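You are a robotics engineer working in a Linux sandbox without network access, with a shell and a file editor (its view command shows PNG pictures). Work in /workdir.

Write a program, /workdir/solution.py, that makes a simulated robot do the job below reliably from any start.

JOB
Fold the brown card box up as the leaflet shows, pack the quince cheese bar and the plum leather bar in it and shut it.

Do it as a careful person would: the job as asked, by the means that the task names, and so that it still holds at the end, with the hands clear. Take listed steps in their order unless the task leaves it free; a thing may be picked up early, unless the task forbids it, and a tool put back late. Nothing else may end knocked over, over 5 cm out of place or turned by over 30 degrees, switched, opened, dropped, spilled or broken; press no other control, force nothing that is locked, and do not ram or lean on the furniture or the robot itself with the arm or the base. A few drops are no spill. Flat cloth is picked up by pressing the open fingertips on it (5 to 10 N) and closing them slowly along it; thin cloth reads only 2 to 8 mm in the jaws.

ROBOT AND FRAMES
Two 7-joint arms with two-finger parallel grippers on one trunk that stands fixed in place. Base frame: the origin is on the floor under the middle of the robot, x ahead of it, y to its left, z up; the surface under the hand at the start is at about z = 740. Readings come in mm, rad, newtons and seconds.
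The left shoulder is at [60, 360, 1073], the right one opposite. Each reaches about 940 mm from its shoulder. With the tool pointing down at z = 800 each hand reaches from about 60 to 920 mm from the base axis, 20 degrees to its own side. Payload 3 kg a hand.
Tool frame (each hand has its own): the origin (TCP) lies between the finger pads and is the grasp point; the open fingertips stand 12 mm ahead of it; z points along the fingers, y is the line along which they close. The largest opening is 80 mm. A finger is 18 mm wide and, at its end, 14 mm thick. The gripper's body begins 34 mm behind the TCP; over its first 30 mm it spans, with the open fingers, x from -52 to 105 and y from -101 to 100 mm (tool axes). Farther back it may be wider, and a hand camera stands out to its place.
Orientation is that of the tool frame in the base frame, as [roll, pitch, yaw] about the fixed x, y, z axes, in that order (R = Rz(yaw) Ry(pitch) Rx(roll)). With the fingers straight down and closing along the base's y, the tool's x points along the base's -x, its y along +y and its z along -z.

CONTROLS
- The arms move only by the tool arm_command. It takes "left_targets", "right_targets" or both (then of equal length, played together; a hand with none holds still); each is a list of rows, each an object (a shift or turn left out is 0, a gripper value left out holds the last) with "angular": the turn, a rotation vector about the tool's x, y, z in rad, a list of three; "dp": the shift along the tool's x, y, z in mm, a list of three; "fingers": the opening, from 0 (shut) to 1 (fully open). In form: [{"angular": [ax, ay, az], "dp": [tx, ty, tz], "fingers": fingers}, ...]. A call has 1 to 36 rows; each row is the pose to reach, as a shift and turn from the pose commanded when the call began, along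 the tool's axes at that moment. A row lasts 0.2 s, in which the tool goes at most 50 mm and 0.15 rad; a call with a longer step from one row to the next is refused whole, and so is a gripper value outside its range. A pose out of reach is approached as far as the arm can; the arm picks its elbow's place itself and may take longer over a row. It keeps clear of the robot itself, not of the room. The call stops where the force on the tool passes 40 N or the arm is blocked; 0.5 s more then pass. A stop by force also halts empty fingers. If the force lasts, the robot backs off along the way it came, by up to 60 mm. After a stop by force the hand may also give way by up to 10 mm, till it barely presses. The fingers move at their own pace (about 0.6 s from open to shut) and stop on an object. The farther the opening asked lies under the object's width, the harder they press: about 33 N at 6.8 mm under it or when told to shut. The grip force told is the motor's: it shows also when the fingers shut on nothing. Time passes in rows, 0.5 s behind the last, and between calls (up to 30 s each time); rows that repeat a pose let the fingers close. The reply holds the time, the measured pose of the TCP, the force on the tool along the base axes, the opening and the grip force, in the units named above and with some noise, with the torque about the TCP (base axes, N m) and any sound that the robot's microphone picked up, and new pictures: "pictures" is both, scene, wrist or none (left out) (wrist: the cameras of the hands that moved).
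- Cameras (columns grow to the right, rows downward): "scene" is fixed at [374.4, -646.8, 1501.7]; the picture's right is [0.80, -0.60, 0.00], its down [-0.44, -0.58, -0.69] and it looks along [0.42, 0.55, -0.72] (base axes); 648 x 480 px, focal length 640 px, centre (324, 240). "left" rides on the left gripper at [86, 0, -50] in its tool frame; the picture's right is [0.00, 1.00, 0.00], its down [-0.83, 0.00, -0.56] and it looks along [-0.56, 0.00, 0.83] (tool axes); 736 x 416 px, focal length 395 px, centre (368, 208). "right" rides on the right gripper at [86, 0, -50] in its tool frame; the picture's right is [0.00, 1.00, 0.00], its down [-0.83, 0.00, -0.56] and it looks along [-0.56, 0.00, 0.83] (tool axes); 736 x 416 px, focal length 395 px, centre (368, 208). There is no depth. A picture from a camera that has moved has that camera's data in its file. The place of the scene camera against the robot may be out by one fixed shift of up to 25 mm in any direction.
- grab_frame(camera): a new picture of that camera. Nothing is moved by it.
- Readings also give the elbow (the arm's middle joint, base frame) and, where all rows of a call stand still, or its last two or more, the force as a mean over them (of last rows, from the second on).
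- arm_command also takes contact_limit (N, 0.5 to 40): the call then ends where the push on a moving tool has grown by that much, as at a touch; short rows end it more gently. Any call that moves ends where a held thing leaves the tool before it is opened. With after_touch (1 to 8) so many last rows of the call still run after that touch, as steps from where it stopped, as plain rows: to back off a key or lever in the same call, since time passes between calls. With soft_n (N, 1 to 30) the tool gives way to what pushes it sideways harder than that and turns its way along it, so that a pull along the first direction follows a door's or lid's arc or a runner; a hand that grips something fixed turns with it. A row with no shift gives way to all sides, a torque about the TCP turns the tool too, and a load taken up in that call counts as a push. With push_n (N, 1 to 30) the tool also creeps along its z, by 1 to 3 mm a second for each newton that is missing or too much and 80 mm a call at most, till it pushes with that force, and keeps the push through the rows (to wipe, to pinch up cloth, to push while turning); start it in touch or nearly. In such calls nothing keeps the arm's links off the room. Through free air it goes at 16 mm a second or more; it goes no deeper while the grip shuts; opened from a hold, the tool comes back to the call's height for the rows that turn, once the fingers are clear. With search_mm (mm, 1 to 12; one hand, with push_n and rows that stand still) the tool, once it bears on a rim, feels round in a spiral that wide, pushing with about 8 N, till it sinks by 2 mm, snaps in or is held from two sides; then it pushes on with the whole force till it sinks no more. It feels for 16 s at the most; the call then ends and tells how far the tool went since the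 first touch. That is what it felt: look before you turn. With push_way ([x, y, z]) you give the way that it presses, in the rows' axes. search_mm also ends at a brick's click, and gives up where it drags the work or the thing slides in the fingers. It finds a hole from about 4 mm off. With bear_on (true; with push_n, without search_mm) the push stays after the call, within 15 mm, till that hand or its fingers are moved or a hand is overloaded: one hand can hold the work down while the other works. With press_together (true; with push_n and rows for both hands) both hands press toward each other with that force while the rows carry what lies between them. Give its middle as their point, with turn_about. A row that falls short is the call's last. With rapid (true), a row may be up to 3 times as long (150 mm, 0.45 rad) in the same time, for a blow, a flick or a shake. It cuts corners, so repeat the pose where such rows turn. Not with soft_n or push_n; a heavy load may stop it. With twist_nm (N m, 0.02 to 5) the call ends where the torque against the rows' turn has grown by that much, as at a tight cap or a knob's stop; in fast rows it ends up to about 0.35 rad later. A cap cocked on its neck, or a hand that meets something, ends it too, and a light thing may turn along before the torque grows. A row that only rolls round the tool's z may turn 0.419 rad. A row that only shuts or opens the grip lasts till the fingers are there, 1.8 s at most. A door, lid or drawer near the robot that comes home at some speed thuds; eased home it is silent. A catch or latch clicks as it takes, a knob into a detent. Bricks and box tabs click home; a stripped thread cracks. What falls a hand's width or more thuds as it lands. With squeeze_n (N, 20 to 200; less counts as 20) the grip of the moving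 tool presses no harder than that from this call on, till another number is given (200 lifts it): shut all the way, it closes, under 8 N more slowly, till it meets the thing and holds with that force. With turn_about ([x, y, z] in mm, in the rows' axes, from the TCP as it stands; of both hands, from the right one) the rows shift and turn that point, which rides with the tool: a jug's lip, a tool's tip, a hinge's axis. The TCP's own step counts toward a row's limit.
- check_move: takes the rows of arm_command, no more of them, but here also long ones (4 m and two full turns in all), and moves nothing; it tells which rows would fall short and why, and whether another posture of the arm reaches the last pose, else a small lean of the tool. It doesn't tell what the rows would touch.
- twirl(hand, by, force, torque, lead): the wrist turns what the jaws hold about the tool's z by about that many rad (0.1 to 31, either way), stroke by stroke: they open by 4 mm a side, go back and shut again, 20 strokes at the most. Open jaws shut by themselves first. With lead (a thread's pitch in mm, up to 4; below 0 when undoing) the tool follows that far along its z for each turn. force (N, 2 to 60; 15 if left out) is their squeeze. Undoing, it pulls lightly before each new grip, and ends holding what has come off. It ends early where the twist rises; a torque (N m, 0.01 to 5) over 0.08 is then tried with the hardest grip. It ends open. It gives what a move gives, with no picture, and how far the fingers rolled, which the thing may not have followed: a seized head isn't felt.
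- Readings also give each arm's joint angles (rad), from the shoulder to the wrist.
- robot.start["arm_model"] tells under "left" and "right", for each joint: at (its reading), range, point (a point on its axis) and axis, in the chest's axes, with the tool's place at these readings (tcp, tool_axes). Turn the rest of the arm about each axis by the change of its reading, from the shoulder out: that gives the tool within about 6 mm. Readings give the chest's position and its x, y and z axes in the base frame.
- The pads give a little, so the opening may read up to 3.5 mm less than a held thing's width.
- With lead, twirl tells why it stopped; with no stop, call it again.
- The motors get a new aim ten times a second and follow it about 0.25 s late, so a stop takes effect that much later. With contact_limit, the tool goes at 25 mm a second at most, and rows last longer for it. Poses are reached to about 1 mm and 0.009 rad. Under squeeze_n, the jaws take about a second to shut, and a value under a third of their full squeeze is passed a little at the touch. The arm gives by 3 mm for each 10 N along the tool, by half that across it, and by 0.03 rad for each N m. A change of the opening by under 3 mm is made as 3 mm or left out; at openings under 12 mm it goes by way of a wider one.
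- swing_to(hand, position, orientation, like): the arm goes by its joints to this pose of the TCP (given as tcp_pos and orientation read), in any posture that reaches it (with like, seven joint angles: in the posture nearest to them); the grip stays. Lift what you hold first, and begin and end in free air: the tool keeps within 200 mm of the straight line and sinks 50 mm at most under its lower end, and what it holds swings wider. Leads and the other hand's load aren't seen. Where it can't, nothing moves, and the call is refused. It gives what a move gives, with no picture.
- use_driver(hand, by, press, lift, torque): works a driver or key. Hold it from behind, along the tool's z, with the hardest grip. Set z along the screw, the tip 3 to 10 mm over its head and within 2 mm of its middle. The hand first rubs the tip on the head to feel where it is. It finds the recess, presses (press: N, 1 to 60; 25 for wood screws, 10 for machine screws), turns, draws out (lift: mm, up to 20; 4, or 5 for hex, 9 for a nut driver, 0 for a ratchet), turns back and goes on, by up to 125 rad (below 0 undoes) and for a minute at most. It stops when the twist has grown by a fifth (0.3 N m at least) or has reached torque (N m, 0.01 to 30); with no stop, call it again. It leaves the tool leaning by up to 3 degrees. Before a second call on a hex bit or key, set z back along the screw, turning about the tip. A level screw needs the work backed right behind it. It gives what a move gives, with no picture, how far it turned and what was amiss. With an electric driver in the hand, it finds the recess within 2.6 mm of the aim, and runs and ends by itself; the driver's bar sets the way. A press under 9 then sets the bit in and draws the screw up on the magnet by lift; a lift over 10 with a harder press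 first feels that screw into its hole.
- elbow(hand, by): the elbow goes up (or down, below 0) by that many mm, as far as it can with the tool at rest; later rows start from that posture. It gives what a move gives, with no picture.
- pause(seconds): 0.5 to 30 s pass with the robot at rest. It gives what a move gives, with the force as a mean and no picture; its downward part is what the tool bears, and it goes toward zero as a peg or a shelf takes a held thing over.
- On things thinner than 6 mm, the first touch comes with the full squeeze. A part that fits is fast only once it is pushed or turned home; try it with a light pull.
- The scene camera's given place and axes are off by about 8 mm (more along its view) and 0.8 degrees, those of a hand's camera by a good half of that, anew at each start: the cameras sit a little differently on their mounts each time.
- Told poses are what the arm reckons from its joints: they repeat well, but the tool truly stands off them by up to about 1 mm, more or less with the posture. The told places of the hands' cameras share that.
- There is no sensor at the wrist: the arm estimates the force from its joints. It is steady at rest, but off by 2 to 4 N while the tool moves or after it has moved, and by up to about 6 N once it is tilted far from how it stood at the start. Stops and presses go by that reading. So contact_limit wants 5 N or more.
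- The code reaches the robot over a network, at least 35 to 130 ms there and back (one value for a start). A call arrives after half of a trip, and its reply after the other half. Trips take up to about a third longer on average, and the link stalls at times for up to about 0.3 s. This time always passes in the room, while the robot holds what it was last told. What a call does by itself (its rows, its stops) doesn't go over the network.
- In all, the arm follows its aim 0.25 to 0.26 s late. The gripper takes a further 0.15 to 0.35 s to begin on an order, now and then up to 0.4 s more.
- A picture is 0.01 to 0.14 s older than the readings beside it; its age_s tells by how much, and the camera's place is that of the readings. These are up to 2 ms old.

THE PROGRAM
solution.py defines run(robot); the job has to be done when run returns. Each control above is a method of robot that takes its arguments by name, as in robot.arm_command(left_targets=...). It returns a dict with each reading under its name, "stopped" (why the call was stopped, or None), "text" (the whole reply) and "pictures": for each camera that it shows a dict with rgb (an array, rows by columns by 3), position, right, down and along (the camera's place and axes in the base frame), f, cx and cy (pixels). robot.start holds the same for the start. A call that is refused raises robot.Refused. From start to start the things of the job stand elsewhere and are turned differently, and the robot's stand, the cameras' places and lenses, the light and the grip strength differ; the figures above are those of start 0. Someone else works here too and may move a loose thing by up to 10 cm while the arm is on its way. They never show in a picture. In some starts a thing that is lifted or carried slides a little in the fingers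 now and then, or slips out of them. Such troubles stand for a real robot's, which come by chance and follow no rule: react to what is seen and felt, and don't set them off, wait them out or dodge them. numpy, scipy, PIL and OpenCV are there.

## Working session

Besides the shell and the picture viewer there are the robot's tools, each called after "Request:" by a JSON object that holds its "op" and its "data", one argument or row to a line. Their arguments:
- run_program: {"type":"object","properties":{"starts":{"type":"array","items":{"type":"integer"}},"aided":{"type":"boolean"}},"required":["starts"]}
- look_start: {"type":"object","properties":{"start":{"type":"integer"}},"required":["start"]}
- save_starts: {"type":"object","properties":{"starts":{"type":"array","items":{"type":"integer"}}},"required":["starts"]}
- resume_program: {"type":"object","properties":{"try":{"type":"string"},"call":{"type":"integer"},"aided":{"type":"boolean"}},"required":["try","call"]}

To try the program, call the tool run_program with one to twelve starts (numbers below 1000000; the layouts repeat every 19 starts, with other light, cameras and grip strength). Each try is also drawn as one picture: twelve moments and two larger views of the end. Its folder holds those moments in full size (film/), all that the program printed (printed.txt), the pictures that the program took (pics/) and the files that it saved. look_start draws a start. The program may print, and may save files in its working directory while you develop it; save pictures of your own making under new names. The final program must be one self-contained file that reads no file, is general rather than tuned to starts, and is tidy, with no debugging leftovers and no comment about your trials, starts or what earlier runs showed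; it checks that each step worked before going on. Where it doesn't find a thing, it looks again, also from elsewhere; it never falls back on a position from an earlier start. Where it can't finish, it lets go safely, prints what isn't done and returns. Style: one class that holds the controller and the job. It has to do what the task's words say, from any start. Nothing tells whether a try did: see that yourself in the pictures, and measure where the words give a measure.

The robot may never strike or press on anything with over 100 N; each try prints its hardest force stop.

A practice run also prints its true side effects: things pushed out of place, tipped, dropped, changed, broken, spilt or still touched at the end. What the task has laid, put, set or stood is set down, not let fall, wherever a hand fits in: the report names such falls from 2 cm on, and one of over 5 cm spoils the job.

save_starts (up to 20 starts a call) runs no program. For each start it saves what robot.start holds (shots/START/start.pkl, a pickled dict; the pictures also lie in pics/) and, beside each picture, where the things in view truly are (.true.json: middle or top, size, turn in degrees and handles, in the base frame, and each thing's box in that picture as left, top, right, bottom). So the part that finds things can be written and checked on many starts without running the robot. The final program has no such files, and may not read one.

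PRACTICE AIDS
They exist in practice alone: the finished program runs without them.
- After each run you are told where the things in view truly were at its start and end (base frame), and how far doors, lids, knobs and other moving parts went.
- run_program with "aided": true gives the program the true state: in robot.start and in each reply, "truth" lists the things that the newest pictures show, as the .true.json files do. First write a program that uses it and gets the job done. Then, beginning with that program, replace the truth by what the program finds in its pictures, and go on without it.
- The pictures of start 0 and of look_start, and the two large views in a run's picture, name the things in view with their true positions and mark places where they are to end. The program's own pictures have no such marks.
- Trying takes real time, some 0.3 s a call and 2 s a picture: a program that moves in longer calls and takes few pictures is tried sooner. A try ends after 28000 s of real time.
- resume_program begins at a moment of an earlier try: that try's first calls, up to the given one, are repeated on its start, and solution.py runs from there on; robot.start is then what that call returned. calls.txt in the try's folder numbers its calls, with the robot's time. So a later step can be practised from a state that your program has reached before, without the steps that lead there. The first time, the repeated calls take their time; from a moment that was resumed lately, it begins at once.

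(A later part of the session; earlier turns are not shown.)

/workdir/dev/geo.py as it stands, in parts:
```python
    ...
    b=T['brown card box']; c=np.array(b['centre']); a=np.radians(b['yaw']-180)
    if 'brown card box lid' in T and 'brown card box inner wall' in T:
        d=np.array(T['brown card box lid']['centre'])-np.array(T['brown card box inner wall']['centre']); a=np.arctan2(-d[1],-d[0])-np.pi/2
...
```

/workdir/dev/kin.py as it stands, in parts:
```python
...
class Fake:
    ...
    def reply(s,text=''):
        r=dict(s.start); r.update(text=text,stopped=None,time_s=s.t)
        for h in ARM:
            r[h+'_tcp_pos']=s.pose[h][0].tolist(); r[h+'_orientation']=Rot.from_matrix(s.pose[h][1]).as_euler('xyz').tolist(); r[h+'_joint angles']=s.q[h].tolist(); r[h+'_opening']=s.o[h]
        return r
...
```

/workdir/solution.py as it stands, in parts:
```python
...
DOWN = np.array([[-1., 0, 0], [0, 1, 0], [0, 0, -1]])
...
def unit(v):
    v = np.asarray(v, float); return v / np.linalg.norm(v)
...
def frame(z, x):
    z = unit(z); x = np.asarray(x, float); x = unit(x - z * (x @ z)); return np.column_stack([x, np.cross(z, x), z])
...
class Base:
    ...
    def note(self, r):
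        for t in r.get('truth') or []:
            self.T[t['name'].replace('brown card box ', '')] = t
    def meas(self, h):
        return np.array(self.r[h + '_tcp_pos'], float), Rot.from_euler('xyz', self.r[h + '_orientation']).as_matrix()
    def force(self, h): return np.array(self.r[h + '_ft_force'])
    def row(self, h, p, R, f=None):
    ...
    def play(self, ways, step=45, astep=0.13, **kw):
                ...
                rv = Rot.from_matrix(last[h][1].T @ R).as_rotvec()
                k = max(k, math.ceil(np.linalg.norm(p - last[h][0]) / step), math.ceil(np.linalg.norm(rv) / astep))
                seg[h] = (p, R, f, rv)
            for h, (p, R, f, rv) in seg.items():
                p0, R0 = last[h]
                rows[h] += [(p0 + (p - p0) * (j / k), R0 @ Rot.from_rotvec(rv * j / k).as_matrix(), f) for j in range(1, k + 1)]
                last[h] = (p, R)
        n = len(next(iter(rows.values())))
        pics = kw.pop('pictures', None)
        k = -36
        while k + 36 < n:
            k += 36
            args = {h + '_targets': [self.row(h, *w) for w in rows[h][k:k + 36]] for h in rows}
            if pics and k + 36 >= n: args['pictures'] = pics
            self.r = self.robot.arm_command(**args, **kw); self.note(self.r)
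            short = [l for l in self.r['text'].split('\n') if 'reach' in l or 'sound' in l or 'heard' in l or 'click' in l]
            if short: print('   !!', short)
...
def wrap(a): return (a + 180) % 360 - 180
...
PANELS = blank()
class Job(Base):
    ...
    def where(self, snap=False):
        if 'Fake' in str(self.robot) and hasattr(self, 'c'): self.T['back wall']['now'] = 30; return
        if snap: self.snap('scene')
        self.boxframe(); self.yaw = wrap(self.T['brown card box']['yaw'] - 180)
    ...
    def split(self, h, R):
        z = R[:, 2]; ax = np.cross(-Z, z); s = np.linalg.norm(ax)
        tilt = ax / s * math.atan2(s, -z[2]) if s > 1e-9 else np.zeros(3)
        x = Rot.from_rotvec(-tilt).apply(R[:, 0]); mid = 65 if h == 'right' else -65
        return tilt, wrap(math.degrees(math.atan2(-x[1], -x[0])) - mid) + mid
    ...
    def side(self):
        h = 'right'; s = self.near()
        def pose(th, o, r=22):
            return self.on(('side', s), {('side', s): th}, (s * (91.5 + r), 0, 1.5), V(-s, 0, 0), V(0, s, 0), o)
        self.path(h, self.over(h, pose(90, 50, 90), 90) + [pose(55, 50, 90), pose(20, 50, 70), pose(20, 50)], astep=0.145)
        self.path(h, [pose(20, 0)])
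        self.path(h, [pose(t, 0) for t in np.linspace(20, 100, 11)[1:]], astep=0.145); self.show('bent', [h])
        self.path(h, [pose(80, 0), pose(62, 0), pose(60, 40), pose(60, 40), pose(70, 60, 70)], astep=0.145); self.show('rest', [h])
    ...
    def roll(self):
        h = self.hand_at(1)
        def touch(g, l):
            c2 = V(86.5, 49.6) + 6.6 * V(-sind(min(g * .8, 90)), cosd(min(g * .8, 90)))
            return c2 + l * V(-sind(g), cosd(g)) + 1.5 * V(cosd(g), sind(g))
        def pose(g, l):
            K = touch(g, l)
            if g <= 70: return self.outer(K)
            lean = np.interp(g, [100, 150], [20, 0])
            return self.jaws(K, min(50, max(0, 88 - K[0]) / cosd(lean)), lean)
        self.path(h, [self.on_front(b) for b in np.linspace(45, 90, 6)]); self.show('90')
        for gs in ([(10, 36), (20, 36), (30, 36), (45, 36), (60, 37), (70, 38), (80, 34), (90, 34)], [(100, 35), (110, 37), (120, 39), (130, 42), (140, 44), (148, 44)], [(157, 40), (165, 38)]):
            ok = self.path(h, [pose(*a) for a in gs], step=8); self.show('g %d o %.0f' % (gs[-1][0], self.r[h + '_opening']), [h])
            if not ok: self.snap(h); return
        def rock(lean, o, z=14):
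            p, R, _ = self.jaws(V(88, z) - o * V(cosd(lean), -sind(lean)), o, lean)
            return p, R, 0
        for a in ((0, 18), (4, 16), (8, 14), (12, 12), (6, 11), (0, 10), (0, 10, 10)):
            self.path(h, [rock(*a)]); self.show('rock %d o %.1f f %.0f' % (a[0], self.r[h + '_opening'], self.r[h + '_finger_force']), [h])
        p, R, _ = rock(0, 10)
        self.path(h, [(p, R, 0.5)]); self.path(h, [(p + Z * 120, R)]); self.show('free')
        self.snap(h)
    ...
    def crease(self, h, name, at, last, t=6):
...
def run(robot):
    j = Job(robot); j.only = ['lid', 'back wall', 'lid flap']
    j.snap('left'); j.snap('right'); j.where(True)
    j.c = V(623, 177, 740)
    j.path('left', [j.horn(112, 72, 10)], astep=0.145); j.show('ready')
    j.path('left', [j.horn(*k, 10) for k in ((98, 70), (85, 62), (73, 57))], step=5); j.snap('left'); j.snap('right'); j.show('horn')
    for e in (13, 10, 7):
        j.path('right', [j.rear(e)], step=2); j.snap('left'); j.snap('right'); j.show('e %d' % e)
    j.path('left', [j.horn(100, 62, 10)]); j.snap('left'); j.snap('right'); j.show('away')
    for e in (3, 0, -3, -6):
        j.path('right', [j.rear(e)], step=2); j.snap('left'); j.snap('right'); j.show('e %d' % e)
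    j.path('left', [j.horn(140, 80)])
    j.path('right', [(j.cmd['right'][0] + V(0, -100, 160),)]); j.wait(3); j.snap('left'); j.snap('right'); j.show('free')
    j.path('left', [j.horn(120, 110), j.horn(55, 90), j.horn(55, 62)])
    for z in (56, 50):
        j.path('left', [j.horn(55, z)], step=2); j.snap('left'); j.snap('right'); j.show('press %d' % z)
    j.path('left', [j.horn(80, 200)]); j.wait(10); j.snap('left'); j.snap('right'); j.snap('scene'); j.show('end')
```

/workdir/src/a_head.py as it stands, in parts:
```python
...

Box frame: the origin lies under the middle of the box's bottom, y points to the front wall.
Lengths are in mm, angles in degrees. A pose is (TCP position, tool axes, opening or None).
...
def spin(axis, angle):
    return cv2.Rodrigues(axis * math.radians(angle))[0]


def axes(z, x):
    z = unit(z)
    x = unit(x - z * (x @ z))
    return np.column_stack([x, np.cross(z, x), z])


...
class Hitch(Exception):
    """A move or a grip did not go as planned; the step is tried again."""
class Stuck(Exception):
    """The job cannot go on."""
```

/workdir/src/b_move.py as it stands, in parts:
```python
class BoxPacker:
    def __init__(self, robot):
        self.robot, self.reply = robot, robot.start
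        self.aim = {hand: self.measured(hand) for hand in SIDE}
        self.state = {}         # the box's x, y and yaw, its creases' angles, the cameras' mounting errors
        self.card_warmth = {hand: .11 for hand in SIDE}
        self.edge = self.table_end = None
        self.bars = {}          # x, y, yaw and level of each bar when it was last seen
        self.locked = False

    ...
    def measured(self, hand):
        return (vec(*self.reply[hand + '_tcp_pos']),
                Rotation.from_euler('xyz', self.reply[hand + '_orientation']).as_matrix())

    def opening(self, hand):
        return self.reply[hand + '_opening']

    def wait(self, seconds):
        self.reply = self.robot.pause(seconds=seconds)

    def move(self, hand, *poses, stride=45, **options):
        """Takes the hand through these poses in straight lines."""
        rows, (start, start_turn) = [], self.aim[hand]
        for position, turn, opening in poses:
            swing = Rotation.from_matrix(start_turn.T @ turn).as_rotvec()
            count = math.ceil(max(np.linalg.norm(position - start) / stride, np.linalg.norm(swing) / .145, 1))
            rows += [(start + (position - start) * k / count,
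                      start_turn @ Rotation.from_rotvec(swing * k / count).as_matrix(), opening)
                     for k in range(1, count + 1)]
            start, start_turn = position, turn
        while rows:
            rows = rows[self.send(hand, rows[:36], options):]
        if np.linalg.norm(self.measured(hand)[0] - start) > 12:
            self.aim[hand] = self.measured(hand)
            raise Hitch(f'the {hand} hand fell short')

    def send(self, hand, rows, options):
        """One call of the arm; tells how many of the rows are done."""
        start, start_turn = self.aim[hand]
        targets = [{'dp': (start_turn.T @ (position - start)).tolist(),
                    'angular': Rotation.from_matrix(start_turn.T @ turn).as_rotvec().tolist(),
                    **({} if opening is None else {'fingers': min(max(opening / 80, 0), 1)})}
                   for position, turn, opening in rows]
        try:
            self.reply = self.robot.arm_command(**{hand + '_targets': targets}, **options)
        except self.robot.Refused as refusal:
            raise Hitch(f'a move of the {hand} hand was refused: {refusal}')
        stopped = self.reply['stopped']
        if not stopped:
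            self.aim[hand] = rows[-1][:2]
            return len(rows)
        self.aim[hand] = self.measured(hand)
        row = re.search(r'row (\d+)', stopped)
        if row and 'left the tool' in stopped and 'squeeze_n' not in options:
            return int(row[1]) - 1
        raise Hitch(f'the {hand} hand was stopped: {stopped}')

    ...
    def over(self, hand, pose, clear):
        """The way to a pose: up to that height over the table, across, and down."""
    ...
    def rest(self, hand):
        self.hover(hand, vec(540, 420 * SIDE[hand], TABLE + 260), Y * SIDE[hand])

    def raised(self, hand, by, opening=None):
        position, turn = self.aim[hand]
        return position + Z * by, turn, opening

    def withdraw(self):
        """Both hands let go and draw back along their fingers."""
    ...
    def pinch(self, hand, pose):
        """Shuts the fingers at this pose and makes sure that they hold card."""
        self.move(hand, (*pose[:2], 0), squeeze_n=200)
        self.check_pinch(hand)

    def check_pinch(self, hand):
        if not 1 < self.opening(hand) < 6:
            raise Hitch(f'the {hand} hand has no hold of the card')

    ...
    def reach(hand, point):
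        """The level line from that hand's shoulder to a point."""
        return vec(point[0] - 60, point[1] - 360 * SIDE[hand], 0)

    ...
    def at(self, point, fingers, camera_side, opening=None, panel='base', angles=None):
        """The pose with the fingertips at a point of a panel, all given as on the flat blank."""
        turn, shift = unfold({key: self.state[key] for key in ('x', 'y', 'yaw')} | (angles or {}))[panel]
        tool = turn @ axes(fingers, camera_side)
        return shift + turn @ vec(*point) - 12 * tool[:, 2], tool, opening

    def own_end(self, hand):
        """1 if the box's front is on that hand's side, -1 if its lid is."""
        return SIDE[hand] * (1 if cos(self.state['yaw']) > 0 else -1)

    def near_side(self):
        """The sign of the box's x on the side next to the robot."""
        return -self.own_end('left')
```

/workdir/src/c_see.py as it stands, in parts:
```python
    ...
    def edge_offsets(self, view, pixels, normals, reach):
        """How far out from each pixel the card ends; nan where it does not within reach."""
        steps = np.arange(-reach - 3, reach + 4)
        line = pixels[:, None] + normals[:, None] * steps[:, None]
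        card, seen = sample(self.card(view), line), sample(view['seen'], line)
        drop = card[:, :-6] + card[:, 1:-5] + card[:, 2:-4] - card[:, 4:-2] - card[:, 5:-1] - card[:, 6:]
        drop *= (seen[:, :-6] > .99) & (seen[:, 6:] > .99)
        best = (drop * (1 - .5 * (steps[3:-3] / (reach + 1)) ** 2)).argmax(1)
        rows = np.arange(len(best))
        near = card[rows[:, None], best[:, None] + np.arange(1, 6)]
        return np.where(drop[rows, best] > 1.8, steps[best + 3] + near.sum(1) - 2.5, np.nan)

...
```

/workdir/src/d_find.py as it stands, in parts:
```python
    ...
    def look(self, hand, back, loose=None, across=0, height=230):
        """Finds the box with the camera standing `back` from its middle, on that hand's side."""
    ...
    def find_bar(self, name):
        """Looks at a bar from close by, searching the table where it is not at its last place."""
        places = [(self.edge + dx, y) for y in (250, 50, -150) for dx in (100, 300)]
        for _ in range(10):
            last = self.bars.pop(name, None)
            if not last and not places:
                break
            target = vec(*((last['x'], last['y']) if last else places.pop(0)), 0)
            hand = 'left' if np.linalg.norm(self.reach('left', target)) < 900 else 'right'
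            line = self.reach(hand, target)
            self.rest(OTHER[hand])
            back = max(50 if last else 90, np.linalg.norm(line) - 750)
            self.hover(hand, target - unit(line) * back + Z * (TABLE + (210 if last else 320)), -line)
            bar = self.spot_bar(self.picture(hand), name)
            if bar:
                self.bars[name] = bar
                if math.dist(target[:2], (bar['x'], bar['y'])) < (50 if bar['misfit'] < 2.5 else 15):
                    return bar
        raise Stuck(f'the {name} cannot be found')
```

```bash
cd /workdir; python3 - <<'EOF'
import re
s=open('src/d_find.py').read()
s=s.replace("""            self.rest(OTHER[hand])
            back = max""","""            if SIDE[hand] * (target[1] - self.aim[OTHER[hand]][0][1]) < 280:
                self.rest(OTHER[hand])
            back = max""")
open('src/d_find.py','w').write(s)
s=open('src/b_move.py').read()
s=s.replace("# x, y, yaw and level of each bar when it was last seen","# x, y and yaw of each bar when it was last seen")
open('src/b_move.py','w').write(s)
EOF
cat > src/e_fold.py <<'EOF'

    # ------------------------------------------------------------------ placing the box

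    def is_at(self, inset, y, yaw, slack):
        return (abs(self.state['x'] - self.edge - inset) < slack and abs(self.state['y'] - y) < 25
                and abs(wrap(self.state['yaw'] - yaw)) < slack / 2)

    def bring(self, hand, inset, y, yaw, _):
        """Takes the box to this distance from the table's edge, this y and this yaw (0 or -180)."""
        goal = {'x': self.edge + inset, 'y': y, 'yaw': yaw}
        standing = [s for s in (self.near_side(), -self.near_side()) if self.state.get(('side', s), 0) > 40]
        if standing:
            self.carry(hand, standing, goal)
        else:
            self.drag(hand, goal)
        self.state.update(goal)

    def drag(self, hand, goal):
        """Slides the flat blank under the open fingertips, farther than needed as they slip."""
        start, turn, _ = self.at((0, -30, -5), -Z, self.own_end(hand) * Y)
        end = start + (vec(goal['x'], goal['y'] - 30, start[2]) - start) / .87
        end_turn = spin(Z, wrap(goal['yaw'] - self.state['yaw']) / .85) @ turn
        self.move(hand, *self.over(hand, (start + 14 * Z, turn, 80), 60))
        self.move(hand, (start, turn, None), (start, turn, None), stride=7)
        self.move(hand, (end, end_turn, None), stride=12)
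        self.move(hand, self.raised(hand, 30))

    def carry(self, hand, standing, goal):
        """Slides the box by a side wall. In a half turn its short end passes on the far side."""
        turn = goal['yaw'] + 90 - wrap(self.state['yaw'] + 90)
        s, camera_side = standing[0], self.own_end(hand) * Y
        if abs(turn) > 50:
            s, camera_side = min(standing), -Y
        wall = 'side', s
        angle = self.state[wall]

        def pose(opening, height=24, angle=angle):
            return self.at((s * (91.5 + height), -50, 1.5), -s * X, camera_side, opening, wall, {wall: angle})

        self.move(hand, *self.over(hand, pose(34, 75), 90), pose(34))
        self.pinch(hand, pose(0))
        grip, tool, _ = pose(0, angle=max(angle, min(angle + 7, 88)))
        pivot = self.at((0, -70, 0), -Z, Y)[0]
        self.state.update(goal)
        shift = self.at((0, -70, 0), -Z, Y)[0] - pivot
        way = [(grip, tool, 0)]
        for t in np.linspace(0, 1, 4 + int(abs(turn) / 8))[1:]:
            swung = spin(Z, turn * t)
            bulge = vec(-50, -35, 0) * abs(turn) / 180 * math.sqrt(abs(sin(180 * t))) + 2 * Z * (t < 1)
            way.append((pivot + shift * t + bulge + swung @ (grip - pivot), swung @ tool, 0))
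        self.move(hand, *way, pose(0))
        self.move(hand, pose(34))
        self.move(hand, pose(34, 75))

    def hold(self, hand, y, top):
        """Presses the box onto the table at this y, where its card is that high."""
        self.look_unmoved(hand)
        above, pressing = (self.at((0, y, z), -Z, self.own_end(hand) * Y, 50) for z in (top + 6, top - 5))
        self.move(hand, *self.over(hand, above, 110))
        self.move(hand, pressing, pressing, stride=6)

    def look_unmoved(self, hand, back=215):
        x, y, yaw = (self.state[key] for key in ('x', 'y', 'yaw'))
        view = self.look(hand, back)
        if math.hypot(self.state['x'] - x, self.state['y'] - y) > 8 or abs(wrap(self.state['yaw'] - yaw)) > 4:
            raise Hitch('the box has moved')
        return view

    # ------------------------------------------------------------------ folding

    def bend_up(self, hand, name, y, grip):
        """Takes a side or wing that overhangs the table's edge and bends it up."""
        _, hinge, out, _ = PANELS[name]

        def pose(angle, opening, radius=grip):
            return self.at(hinge + y * Y + out * radius, -out, self.own_end(hand) * Y, opening, name, {name: angle})

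        self.move(hand, *self.over(hand, pose(90, 50, 90), 90), pose(55, 50, 75), pose(20, 50, 58), pose(20, 50))
        self.pinch(hand, pose(20, 0))
        self.move(hand, *[pose(angle, 0) for angle in np.linspace(20, 103, 11)[1:]])
        self.move(hand, pose(80, 0), pose(62, 0), pose(60, 40), pose(60, 40), pose(70, 60, 70))
        self.state[name] = 52

    def press_over(self, hand, name, y, narrowest):
        """One finger pins the card while the other folds a bent side or wing far over, so that it stays up."""
        _, hinge, out, _ = PANELS[name]

        def fork(lean, opening, height=-8):
            span = 14 + opening / 2
            point = hinge + y * Y + out * (span * cos(lean) - 54) + Z * (1.5 + height + span * sin(lean))
            return self.at(point, out * sin(lean) - Z * cos(lean), self.own_end(hand) * Y, opening)

        closing = [fork(min(12 + 2.5 * k, 27), opening) for k, opening in enumerate(np.linspace(76, narrowest, 14))]
        self.move(hand, *self.over(hand, fork(10, 80, 55), 90), fork(10, 80, 3))
        self.move(hand, fork(10, 80, -2), fork(10, 80), fork(10, 80), *closing)
        self.wait(6)
        self.move(hand, *closing[-3:2:-2], fork(17, 68, 5), fork(10, 68, 60))
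        self.state[name] = 81 if name[0] == 'side' else 93

    def open_ears(self, view, e):
        """The ears at that end that do not stand in yet."""
        ears = [('ear', s, e) for s in (self.near_side(), -self.near_side())]
        self.state.update({ear: self.ear_angle(view, ear) for ear in ears})
        return [ear for ear in ears if self.state[ear] < 78]

    def fold_ears(self, hand, e):
        self.hold(OTHER[hand], -180 if e > 0 else 170, 3)
        for ear in self.open_ears(self.look_unmoved(hand), e):
            s, start = ear[1], self.state[ear]

            def pose(angle, opening, up=0):
                return self.at((s * (119.5 + up), e * 125, 1.5), -s * X, e * Y, opening, ear, {('side', s): 83, ear: angle})

            self.move(hand, *self.over(hand, pose(start, 40, 40), 90), pose(start, 40))
            self.pinch(hand, pose(start, 0))
            self.move(hand, *[pose(angle, 0) for angle in np.arange(147, start, -8)[::-1]])
            self.wait(3)
            self.move(hand, *[pose(angle, 0) for angle in range(138, 89, -8)], pose(90, 30), pose(90, 30, 45))
            self.state[ear] = 83
        self.move(OTHER[hand], self.raised(OTHER[hand], 60))

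    def lift(self, hand, panel, crease, x, y, slant, highest, rest):
        """Takes a flat panel with the hand level, beside the table's edge, and swings it up about a crease."""
        s, e = self.near_side(), self.own_end(hand)
        fingers, camera_side = vec(-s * cos(slant), -e * sin(slant), 0), vec(-s * sin(slant), e * cos(slant), 0)
        tips = vec(s * x, y, 1.5)

        def pose(angle, opening, out=0):
            return self.at(tips - fingers * out, fingers, camera_side, opening, panel, {crease: angle})

        way_in = [self.at(tips - fingers * out + up * Z, fingers * sin(tilt) - Z * cos(tilt), camera_side, 36)
                  for tilt, out, up in ((0, 30, 130), (35, 55, 90), (70, 50, 35))]
        self.move(hand, *self.over(hand, way_in[0], 130), *way_in[1:], pose(0, 36, 34), pose(0, 36))
        self.pinch(hand, pose(0, 0))
        self.move(hand, *[pose(angle, 0) for angle in np.arange(highest, 0, -8)[::-1]])
        self.check_pinch(hand)
        self.wait(2)
        self.move(hand, *[pose(angle, 0) for angle in np.arange(rest, highest, 8)[::-1]], pose(rest, 20))
        self.move(hand, pose(rest, 20, 40), *way_in[::-1])
        self.state[crease] = rest
        self.creased.add(crease)

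    def crease_back(self):
        """Raises the back wall with the lid, and lays both flat again to work on the lid's parts."""
        self.hold('right', 83, 52)
        self.look_unmoved('left', 330)
        self.lift('left', 'lid', 'back', 112, -262, 40, 92, 0)
        self.move('right', self.raised('right', 60))

    def pin_sides(self, hand):
        """Presses on the back ears and draws them together, which sets the sides upright."""
        def pose(z, opening):
            return self.at((0, -87, z), vec(0, sin(17), -cos(17)), -Y, opening)

        self.look_unmoved(hand)
        self.move(hand, *self.over(hand, pose(60, 80), 100))
        self.move(hand, pose(52, 80), pose(44, 80), stride=4)
        self.move(hand, pose(42, 74), pose(40, 68), pose(38, 63), pose(36, 60), pose(35, 60), pose(35, 60), stride=4)
        self.state.update({('side', s): 90 for s in (-1, 1)})

    def roll_front(self):
        """Pushes the front wall up, rolls it over the ears and squeezes it till its tabs click in."""
        hand = 'right'

        def jaws(corner, opening, lean, shut=False):
            """corner: y and z of the inner finger's pad corner."""
            y, z = corner + vec(cos(lean), -sin(lean)) * opening / 2
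            return self.at((0, y, z), vec(0, -sin(lean), -cos(lean)), self.near_side() * X, 0 if shut else opening)

        def knuckle(corner):
            return jaws(corner + 14 * vec(cos(20), -sin(20)), 50, 20)

        def on_front(angle, radius=88):
            return knuckle(vec(86.5, 1.5) + radius * vec(cos(angle), sin(angle)) + 1.5 * vec(sin(angle), -cos(angle)))

        def on_inner(angle, radius):
            top = min(.8 * angle, 90)
            corner = vec(86.5, 49.6) + 6.6 * vec(-sin(top), cos(top))
            corner += radius * vec(-sin(angle), cos(angle)) + 1.5 * vec(cos(angle), sin(angle))
            lean = np.interp(angle, (100, 150), (20, 0))
            return knuckle(corner) if angle <= 70 else jaws(corner, min(50, (88 - corner[0]) / cos(lean)), lean)

        def squeeze(lean, opening, z=14):
            return jaws(vec(88, z) - opening * vec(cos(lean), -sin(lean)), opening, lean, shut=True)

        self.pin_sides('left')
        self.look_unmoved(hand)
        start = max(self.state['front'], 22)
        self.move(hand, *self.over(hand, on_front(start - 3, 125), 120))
        self.move(hand, knuckle(vec(86.5 + 125 * cos(start), 85 * sin(start))),
                  *[on_front(angle) for angle in np.linspace(start, 90, 9)])
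        for stage in (((10, 36), (20, 36), (30, 36), (45, 36), (60, 37), (70, 38), (80, 34), (90, 34)),
                      ((100, 35), (110, 37), (120, 39), (130, 42), (140, 44), (148, 44)), ((157, 40), (165, 38))):
            self.move(hand, *[on_inner(*point) for point in stage], stride=8)
        for lean, opening in ((0, 18), (4, 16), (8, 14), (12, 12), (6, 11), (0, 10)) * 2:
            self.move(hand, squeeze(lean, opening))
            if lean == 0 and self.opening(hand) < 10.5:
                break
        self.move(hand, squeeze(0, 10, 10))
        self.move(hand, (*squeeze(0, 10)[:2], 40))
        self.move(hand, self.raised(hand, 120))
        self.move('left', self.raised('left', 60))
        self.state.update(front=90, top=85, inner=95)
        self.state.update({('ear', s, 1): 90 for s in (-1, 1)})
EOF
cat > src/f_pack.py <<'EOF'

    # ------------------------------------------------------------------ the bars

    def rake(self, bar):
        """Draws a bar that lies too far off for an upright grip toward the left arm, with a fingertip on it."""
        point = vec(bar['x'], bar['y'], 0)
        left_line = self.reach('left', point)
        hand = min(SIDE, key=lambda hand: np.linalg.norm(self.reach(hand, point)))
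        line = self.reach(hand, point)
        tilt = np.interp(np.linalg.norm(line), (780, 815, 845, 865, 885), (0, 10, 20, 30, 38))
        turn = axes(unit(line) * sin(tilt) - Z * cos(tilt), vec(cos(15), -sin(15), 0))
        start = point - 4 * unit(line) + Z * (TABLE + 16.5 + abs(turn[2, :2]) @ (9, 14)) - 12 * turn[:, 2]
        end = start - unit(left_line) * (np.linalg.norm(left_line) - 725)
        self.rest(OTHER[hand])
        self.move(hand, *self.over(hand, (start + 50 * Z - 60 * unit(line), turn, 0), 170), (start + 10 * Z, turn, 0))
        self.move(hand, (start, turn, 0), (start, turn, 0), stride=5)
        self.move(hand, (end, turn, 0), stride=12)
        self.move(hand, self.raised(hand, 50))
        bar['x'], bar['y'] = end[:2] + 12 * turn[:2, 2]

    def in_box(self, bar):
        """A bar's x and y in the box frame."""
        return (spin(Z, -self.state['yaw']) @ vec(bar['x'] - self.state['x'], bar['y'] - self.state['y'], 0))[:2]

    def carry_bar(self, name, goal, clear):
        """Takes a bar up by that much and sets it down where goal() tells."""
        hand, bar = 'left', self.bars[name]

        def pose(place, up, opening):
            level = 3 * (max(abs(self.in_box(place))) < 85)
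            heading = wrap(place['yaw'] + 60, 180) - 60
            return vec(place['x'], place['y'], TABLE + level + 20 + up), spin(Z, heading) @ DOWN, opening

        def set_down(place):
            self.move(hand, *self.over(hand, pose(place, 8, 0), 20 + clear), pose(place, 0, 0), squeeze_n=20)
            self.move(hand, pose(place, 0, 55))
            self.move(hand, pose(place, 80, 55), squeeze_n=200)
            self.bars[name] = dict(place)

        wide = 58 if max(abs(self.in_box(bar))) < 85 else 70
        self.move(hand, *self.over(hand, pose(bar, 30, wide), 120), pose(bar, 0, wide))
        self.move(hand, pose(bar, 0, 0), squeeze_n=20)
        if not 43 < self.opening(hand) < 53:
            raise Hitch(f'the {name} is not in the fingers')
        try:
            place = goal()
            self.move(hand, *self.over(hand, pose(place, clear - 3, 0), 20 + clear), squeeze_n=20)
            place = goal()
            if np.linalg.norm(self.reach(hand, (place['x'], place['y']))) > 785:
                raise Hitch(f'the place for the {name} is out of reach')
            set_down(place)
        except Hitch:
            self.bars[name] = dict(bar, x=self.aim[hand][0][0], y=self.aim[hand][0][1])
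            if self.opening(hand) > 40 and self.reply[hand + '_finger_force'] > 8:
                set_down(bar)
            raise

    def put_bar(self, name, goal, slack, clear):
        """Brings a bar to where goal() tells, within this slack across and along it."""
        for _ in range(8):
            try:
                place, bar = goal(), self.find_bar(name)
                off = spin(Z, -place['yaw']) @ vec(bar['x'] - place['x'], bar['y'] - place['y'], 0)
                if (abs(off[1]) < slack and abs(off[0]) < 1.6 * slack and bar['misfit'] < 2.5
                        and abs(wrap(bar['yaw'] - place['yaw'], 180)) < slack):
                    return
                if np.linalg.norm(self.reach('left', (bar['x'], bar['y']))) > 790:
                    self.rake(bar)
                else:
                    self.carry_bar(name, goal, clear)
            except Hitch as trouble:
                print(f'Moving the {name}:', trouble)
                self.withdraw()
        raise Stuck(f'the {name} is not in its place')

    def park_bars(self):
        """Lays the bars side by side beyond the room that the folding needs."""
        spots = [{'x': self.edge + inset, 'y': min(self.table_end - 68, 325), 'yaw': 90} for inset in (178, 263)]
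        for name in BARS:
            if name not in self.bars:
                self.find_bar(name)
        names = sorted(BARS, key=lambda name: np.linalg.norm(self.reach('left', (self.bars[name]['x'], self.bars[name]['y']))))
        second = self.bars[names[1]]
        spots.sort(key=lambda spot: -math.hypot(spot['x'] - second['x'], spot['y'] - second['y']))
        for name, spot in zip(names, spots):
            self.put_bar(name, lambda: spot, 15, 26)

    def pack(self, name, x, place):
        def goal():
            self.look('right', 400)
            middle = self.at((x, -5, 0), -Z, Y)[0]
            return {'x': middle[0], 'y': middle[1], 'yaw': self.state['yaw'] + 90}

        self.step('the box is not ready for packing', ('right', 400), lambda _: self.is_at(*place), place, None)
        self.put_bar(name, goal, 8, 62)

    # ------------------------------------------------------------------ shutting

    def shut(self):
        """The left hand swings the lid up; the right lowers it while the left turns the flap in."""
        back, lid, flap = (self.state.get(name, 0) for name in ('back', 'lid', 'flap'))
        flap = max(flap, 75 - back - lid)

        def on_flap(t, opening, out=0):
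            angles = {'back': back + (90 - back) * min(1.15 * t, 1), 'lid': lid + (35 - lid) * t ** 3,
                      'flap': flap + (50 - flap) * t}
            return self.at((-30, -315.6 - out, 1.5), Y, -X, opening, 'flap', angles)

        def astride(gap):
            """One finger behind the back wall, the other on the lid, which is open by gap degrees."""
            along, up, closing = vec(cos(gap), sin(gap)), vec(-sin(gap), cos(gap)), vec(cos(25), sin(25))
            y, z = vec(-86.5, 49.7) + 56.9 * along + (1.5 + max(0, 14 * sin(gap - 25))) * up - 30 * closing
            return self.at((30, y, z), vec(0, sin(25), -cos(25)), -X, 60)

        def guide(y, z):
            """The shut fingers' inner corner at this point."""
            return self.at((0, y + 9 * cos(10), z - 9 * sin(10)), vec(0, -sin(10), -cos(10)), Y, 0)

        def lower(gaps, enough):
            for gap in gaps:
                self.move('right', astride(gap), stride=2)
                if self.measured('right')[0][2] < astride(enough)[0][2]:
                    break

        self.move('left', *self.over('left', on_flap(0, 56, 55), 130 + 2 * back), on_flap(0, 56))
        self.pinch('left', on_flap(0, 0))
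        self.move('left', *[on_flap(t, 0) for t in np.linspace(0, 1, 16)[1:]])
        self.check_pinch('left')
        self.state.update(back=86, lid=39, flap=52)
        self.look_unmoved('right', 330)
        position, turn, _ = astride(55)
        self.move('right', *self.over('right', (position + vec(0, -60, 10), turn, 60), 140), astride(55))
        self.move('left', *[on_flap(1, 40)] * 3, on_flap(1, 40, 60))
        self.move('right', *[astride(gap) for gap in (50, 45, 40, 35, 30, 25, 21, 17)], stride=4)
        self.move('left', on_flap(1, 40, 120), *self.over('left', guide(150, 150), 150), guide(112, 72))
        self.move('left', guide(98, 70), guide(85, 62), guide(73, 57), stride=5)
        lower((13, 10, 7, 4, 1), 9.5)
        self.move('left', guide(100, 62))
        lower((3, 0, -3), 1.5)
        self.move('left', guide(140, 80))
        self.move('right', (self.aim['right'][0] + vec(0, -100, 160), turn, None))
        self.state.update(back=88, lid=92, flap=87)

    def press_lid(self):
        above, pressing = (self.at((0, 55, z), -Z, Y, 50) for z in (90, 49))
        self.move('left', *self.over('left', above, 120))
        self.move('left', pressing, pressing, stride=5)
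        self.move('left', above)

    def lid_gap(self):
        return 180 - self.state.get('back', 0) - self.state.get('lid', 0)

    # ------------------------------------------------------------------ the job

    def step(self, lack, sight, done, place, action):
        """Looks, brings the box to the step's place and acts, till a look shows that the step is done."""
        hand, tries = sight[0], 3
        for _ in range(12):
            try:
                self.rest(OTHER[hand])
                if done(self.look(*sight)):
                    return
                if not tries:
                    break
                if self.is_at(*place):
                    action()
                    tries -= 1
                else:
                    self.bring(hand, *place)
            except Hitch as trouble:
                print(f'While {lack}:', trouble)
                self.withdraw()
        raise Stuck(lack)

    def stand_up(self, hand, name, place):
        """Bends a side or wing at the table's edge and presses it over till it stays upright."""
        y, grip, narrowest, least = (0, 22, 24, 77) if name[0] == 'side' else (-232, 18, 13, 90)
        sight = hand, 190 - y, {name: (0, 102)}, 30 * name[1]
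        self.step(f'a {name[0]} is not bent', sight, lambda _: self.state[name] > 40, place,
                  lambda: self.bend_up(hand, name, y, grip))
        self.step(f'a {name[0]} does not stand', sight, lambda _: self.state[name] > least, place,
                  lambda: self.press_over(hand, name, y, narrowest))

    def fold_tray(self):
        self.stand_up('right', ('side', -1), (87, -160, 0, 10))
        self.stand_up('right', ('side', 1), (87, -180, -180, 10))
        place = 52, -60, -180, 6
        for hand, e in (('right', 1), ('left', -1)):
            self.step('the ears are not folded in', (hand, 215), lambda view: not self.open_ears(view, e), place,
                      lambda: self.fold_ears(hand, e))
        self.step('the front wall is not raised', ('right', 240, {'front': (0, 90)}), lambda _: self.state['front'] > 19,
                  place, lambda: self.lift('right', 'front', 'front', 78.5, 121.5, 15, 58, 30))
        self.step('the front wall is not locked', ('right', 215, {'front': (15, 93)}), lambda _: self.state['front'] > 80,
                  (52, -60, -180, 12), self.roll_front)
        self.step('the back wall is not creased', ('left', 330), lambda _: 'back' in self.creased, place, self.crease_back)

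    def fold_lid(self):
        self.step('the flap is not bent', ('left', 410, {'back': (0, 30), 'flap': (0, 75)}),
                  lambda _: self.state['flap'] > 38, (48, -60, -180, 6),
                  lambda: self.lift('left', 'flap', 'flap', 61, -321.6, 15, 88, 50))
        self.stand_up('left', ('wing', 1), (87, -80, -180, 10))
        self.stand_up('right', ('wing', -1), (87, 80, 0, 10))

    def pack_and_shut(self):
        for name, x in zip(BARS, (-35, 35)):
            self.pack(name, x, (87, 80, 0, 20))
        self.step('the box is not shut', ('left', 190, {'lid': (0, 96), 'back': (0, 90)}, 0, 280),
                  lambda _: self.lid_gap() < 5, (90, 190, 0, 12),
                  lambda: self.press_lid() if self.lid_gap() < 15 else self.shut())

    def find_everything(self):
        for _ in range(3):
            try:
                return self.survey()
            except Hitch as trouble:
                print('While looking round:', trouble)
        raise Stuck('the flat box cannot be found')

    def work(self):
        stages = [('finding the things', self.find_everything), ('making room', self.park_bars),
                  ('folding the tray', self.fold_tray), ('folding the lid', self.fold_lid),
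                  ('packing and shutting', self.pack_and_shut)]
        try:
            while stages:
                stages[0][1]()
                stages.pop(0)
            print('The box is folded, packed and shut.')
        except (Stuck, Hitch) as trouble:
            print(f'Given up: {trouble}. Not done:', ', '.join(name for name, _ in stages))
            self.withdraw()
        for hand in SIDE:
            try:
                self.rest(hand)
            except Hitch as trouble:
                print('While clearing the hands,', trouble)
EOF
cat > src/z_run.py <<'EOF'


def run(robot):
    BoxPacker(robot).work()
EOF
sed -i 's/        self.locked = False/        self.creased = set()/' src/b_move.py
cat > dev/hook.py <<'EOF'


# ---- development only
import pickle, traceback
NAMES = {'front wall': 'front', 'wall top': 'top', 'inner wall': 'inner', 'back wall': 'back', 'lid': 'lid', 'lid flap': 'flap'}
for _w, _s in (('right', -1), ('left', 1)):
    NAMES.update({_w + ' side': ('side', _s), _w + ' lid wing': ('wing', _s), _w + ' front ear': ('ear', _s, 1), _w + ' back ear': ('ear', _s, -1)})
def short(k): return k if isinstance(k, str) else k[0][0] + ''.join('+' if v > 0 else '-' for v in k[1:])
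class Spy:
    def __init__(s, robot):
        s.robot = robot; s.start = robot.start; s.Refused = robot.Refused; s.T = {}; s.n = 0; s.log = []; s.note(robot.start)
    def note(s, r):
        for t in r.get('truth') or []: s.T[t['name'].replace('brown card box ', '')] = t
    def __getattr__(s, name):
        def call(**kw):
            r = getattr(s.robot, name)(**kw); s.n += 1; s.note(r)
            for l in r['text'].split('\n'):
                if any(w in l for w in ('reach', 'heard', 'stopped')): s.say('  !! %d %s' % (s.n, l[:170]), True)
            s.say('    c%d t%.0f ' % (s.n, r['time_s']) + ' '.join('%s%s o%.1f F%s' % (h[0], np.round(r[h + '_tcp_pos']).astype(int).tolist(), r[h + '_opening'], np.round(r[h + '_ft_force']).astype(int).tolist()) for h in SIDE if h + '_targets' in kw)
                  + ' ' + ' '.join('%s=%.0f' % (short(NAMES[k]), t['now']) for k, t in s.T.items() if k in NAMES and abs(t['now']) > 1.5) + (' box%s' % (s.T['brown card box']['centre'] + [s.T['brown card box']['yaw']]) if 'brown card box' in s.T else ''))
            return r
        return call
    def say(s, text, loud=False):
        open('trace.txt', 'a').write(text + '\n')
        if loud: print(text)
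class Dev(BoxPacker):
    HELP = True
    def truth(self):
        T = self.robot.T
        if 'brown card box' not in T: return None
        b = T['brown card box']; st = {'x': b['centre'][0], 'y': b['centre'][1], 'yaw': wrap(b['yaw'] - 180)}
        st.update({v: T[k]['now'] for k, v in NAMES.items() if k in T})
        return st
    def picture(self, hand):
        view = super().picture(hand)
        self.robot.log.append({'n': self.robot.n, 'hand': hand, 'position': view['position'], 'state': dict(self.state), 'truth': self.truth(), 'warmth': dict(self.card_warmth), 'edge': (self.edge, self.table_end),
                               'reply': {k: v for k, v in self.reply.items() if k not in ('pictures', 'text', 'truth')}, 'bars': {n: self.robot.T.get(n) for n in BARS}, 'stack': [f.name for f in traceback.extract_stack()[-6:-1]]})
        return view
    def locate(self, view, loose):
        state, share = super().locate(view, loose)
        self.robot.log[-1].update(loose=loose, result=dict(state), share=share)
        t = self.truth()
        msg = '  look %d %s t%.0f sh%.2f (%.0f %.0f %.1f) ' % (self.robot.n, view['hand'][0], self.reply['time_s'], share, state['x'] - self.edge, state['y'], wrap(state['yaw'])) + ' '.join('%s=%.0f' % (short(k), state[k]) for k in loose)
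        if t is None: self.robot.say(msg, share < .8); return state, share
        err = {k: wrap(state.get(k, 0) - t[k]) for k in ('x', 'y', 'yaw', *loose) if k in t}
        bad = share < .66 or any(abs(v) > (3.5 if k in ('x', 'y') else 2 if k == 'yaw' else 6) for k, v in err.items())
        self.robot.say(msg + ' err ' + ' '.join('%s%.1f' % (short(k), v) for k, v in err.items()) + (' BAD' if bad else ''), bad)
        if bad and self.HELP:
            self.robot.say('     truth ' + ' '.join('%s=%.0f' % (short(k), v) for k, v in t.items() if abs(v) > 2))
            return {**state, **{k: (v if abs(v) > 3 or k in ('x', 'y', 'yaw') else 0) for k, v in t.items()}}, 1
        return state, share
    def ear_angle(self, view, ear):
        a = super().ear_angle(view, ear); t = self.truth()
        self.robot.log[-1].setdefault('ears', []).append(ear)
        if t is None or ear not in t: self.robot.say('  ear %s %.0f' % (short(ear), a)); return a
        self.robot.say('  ear %s %.0f true %.1f' % (short(ear), a, t[ear]), abs(a - t[ear]) > 4)
        return t[ear] if self.HELP else a
    def find_bar(self, name):
        bar = super().find_bar(name); t = self.robot.T.get(name)
        err = (bar['x'] - t['centre'][0], bar['y'] - t['centre'][1], wrap(bar['yaw'] - t['yaw'], 180)) if t else (0, 0, 0)
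        self.robot.say('  bar %d %s (%.0f %.0f %.0f) misfit %.1f err %.1f %.1f %.1f' % (self.robot.n, name[0], bar['x'], bar['y'], bar['yaw'], bar['misfit'], *err), max(map(abs, err)) > 3.5)
        return bar
    def survey(self):
        super().survey(); t = self.truth() or self.state
        self.robot.say('survey t%.0f edge %.0f end %.0f err %.1f %.1f %.1f' % (self.reply['time_s'], self.edge, self.table_end, *[wrap(self.state[k] - t[k]) for k in ('x', 'y', 'yaw')]), True)
    def step(self, lack, *a):
        n = self.robot.n
        super().step(lack, *a); t = self.truth() or self.state
        new = {k: round(v) for k, v in t.items() if k in PANELS}; old = getattr(self, 'shown', {}); self.shown = new
        self.robot.say('ok c%d t%.0f %s | ' % (self.robot.n, self.reply['time_s'], lack.replace(' is not', '').replace(' does not', '').replace('the ', '')) + ' '.join('%s=%d' % (short(k), v) for k, v in new.items() if abs(v - old.get(k, 0)) > 2), True)
        self.keep()
    def keep(self):
        pickle.dump(self.robot.log, open('log.pkl', 'wb'))
        self.marks = getattr(self, 'marks', {}); self.marks[self.robot.n] = {k: getattr(self, k) for k in ('state', 'card_warmth', 'edge', 'table_end', 'bars', 'creased', 'aim')}
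        self.marks[self.robot.n] = pickle.loads(pickle.dumps(self.marks[self.robot.n]))
        pickle.dump(self.marks, open('marks.pkl', 'wb'))
def run(robot):
    j = Dev(Spy(robot))
    try: j.work()
    finally: j.keep()
EOF
cat > build.sh <<'EOF'
#!/bin/sh
# build.sh final | dev [extra files]
cd /workdir
if [ "$1" = final ]; then cat src/[a-f]_*.py src/z_run.py > solution.py; else shift; cat src/[a-f]_*.py dev/hook.py "$@" > solution.py; fi
python3 -c "import ast;ast.parse(open('/workdir/solution.py').read())" && wc -l solution.py
EOF
chmod +x build.sh; ./build.sh dev; python3 -m pyflakes solution.py 2>/dev/null | head
```

```text
1068 solution.py
```

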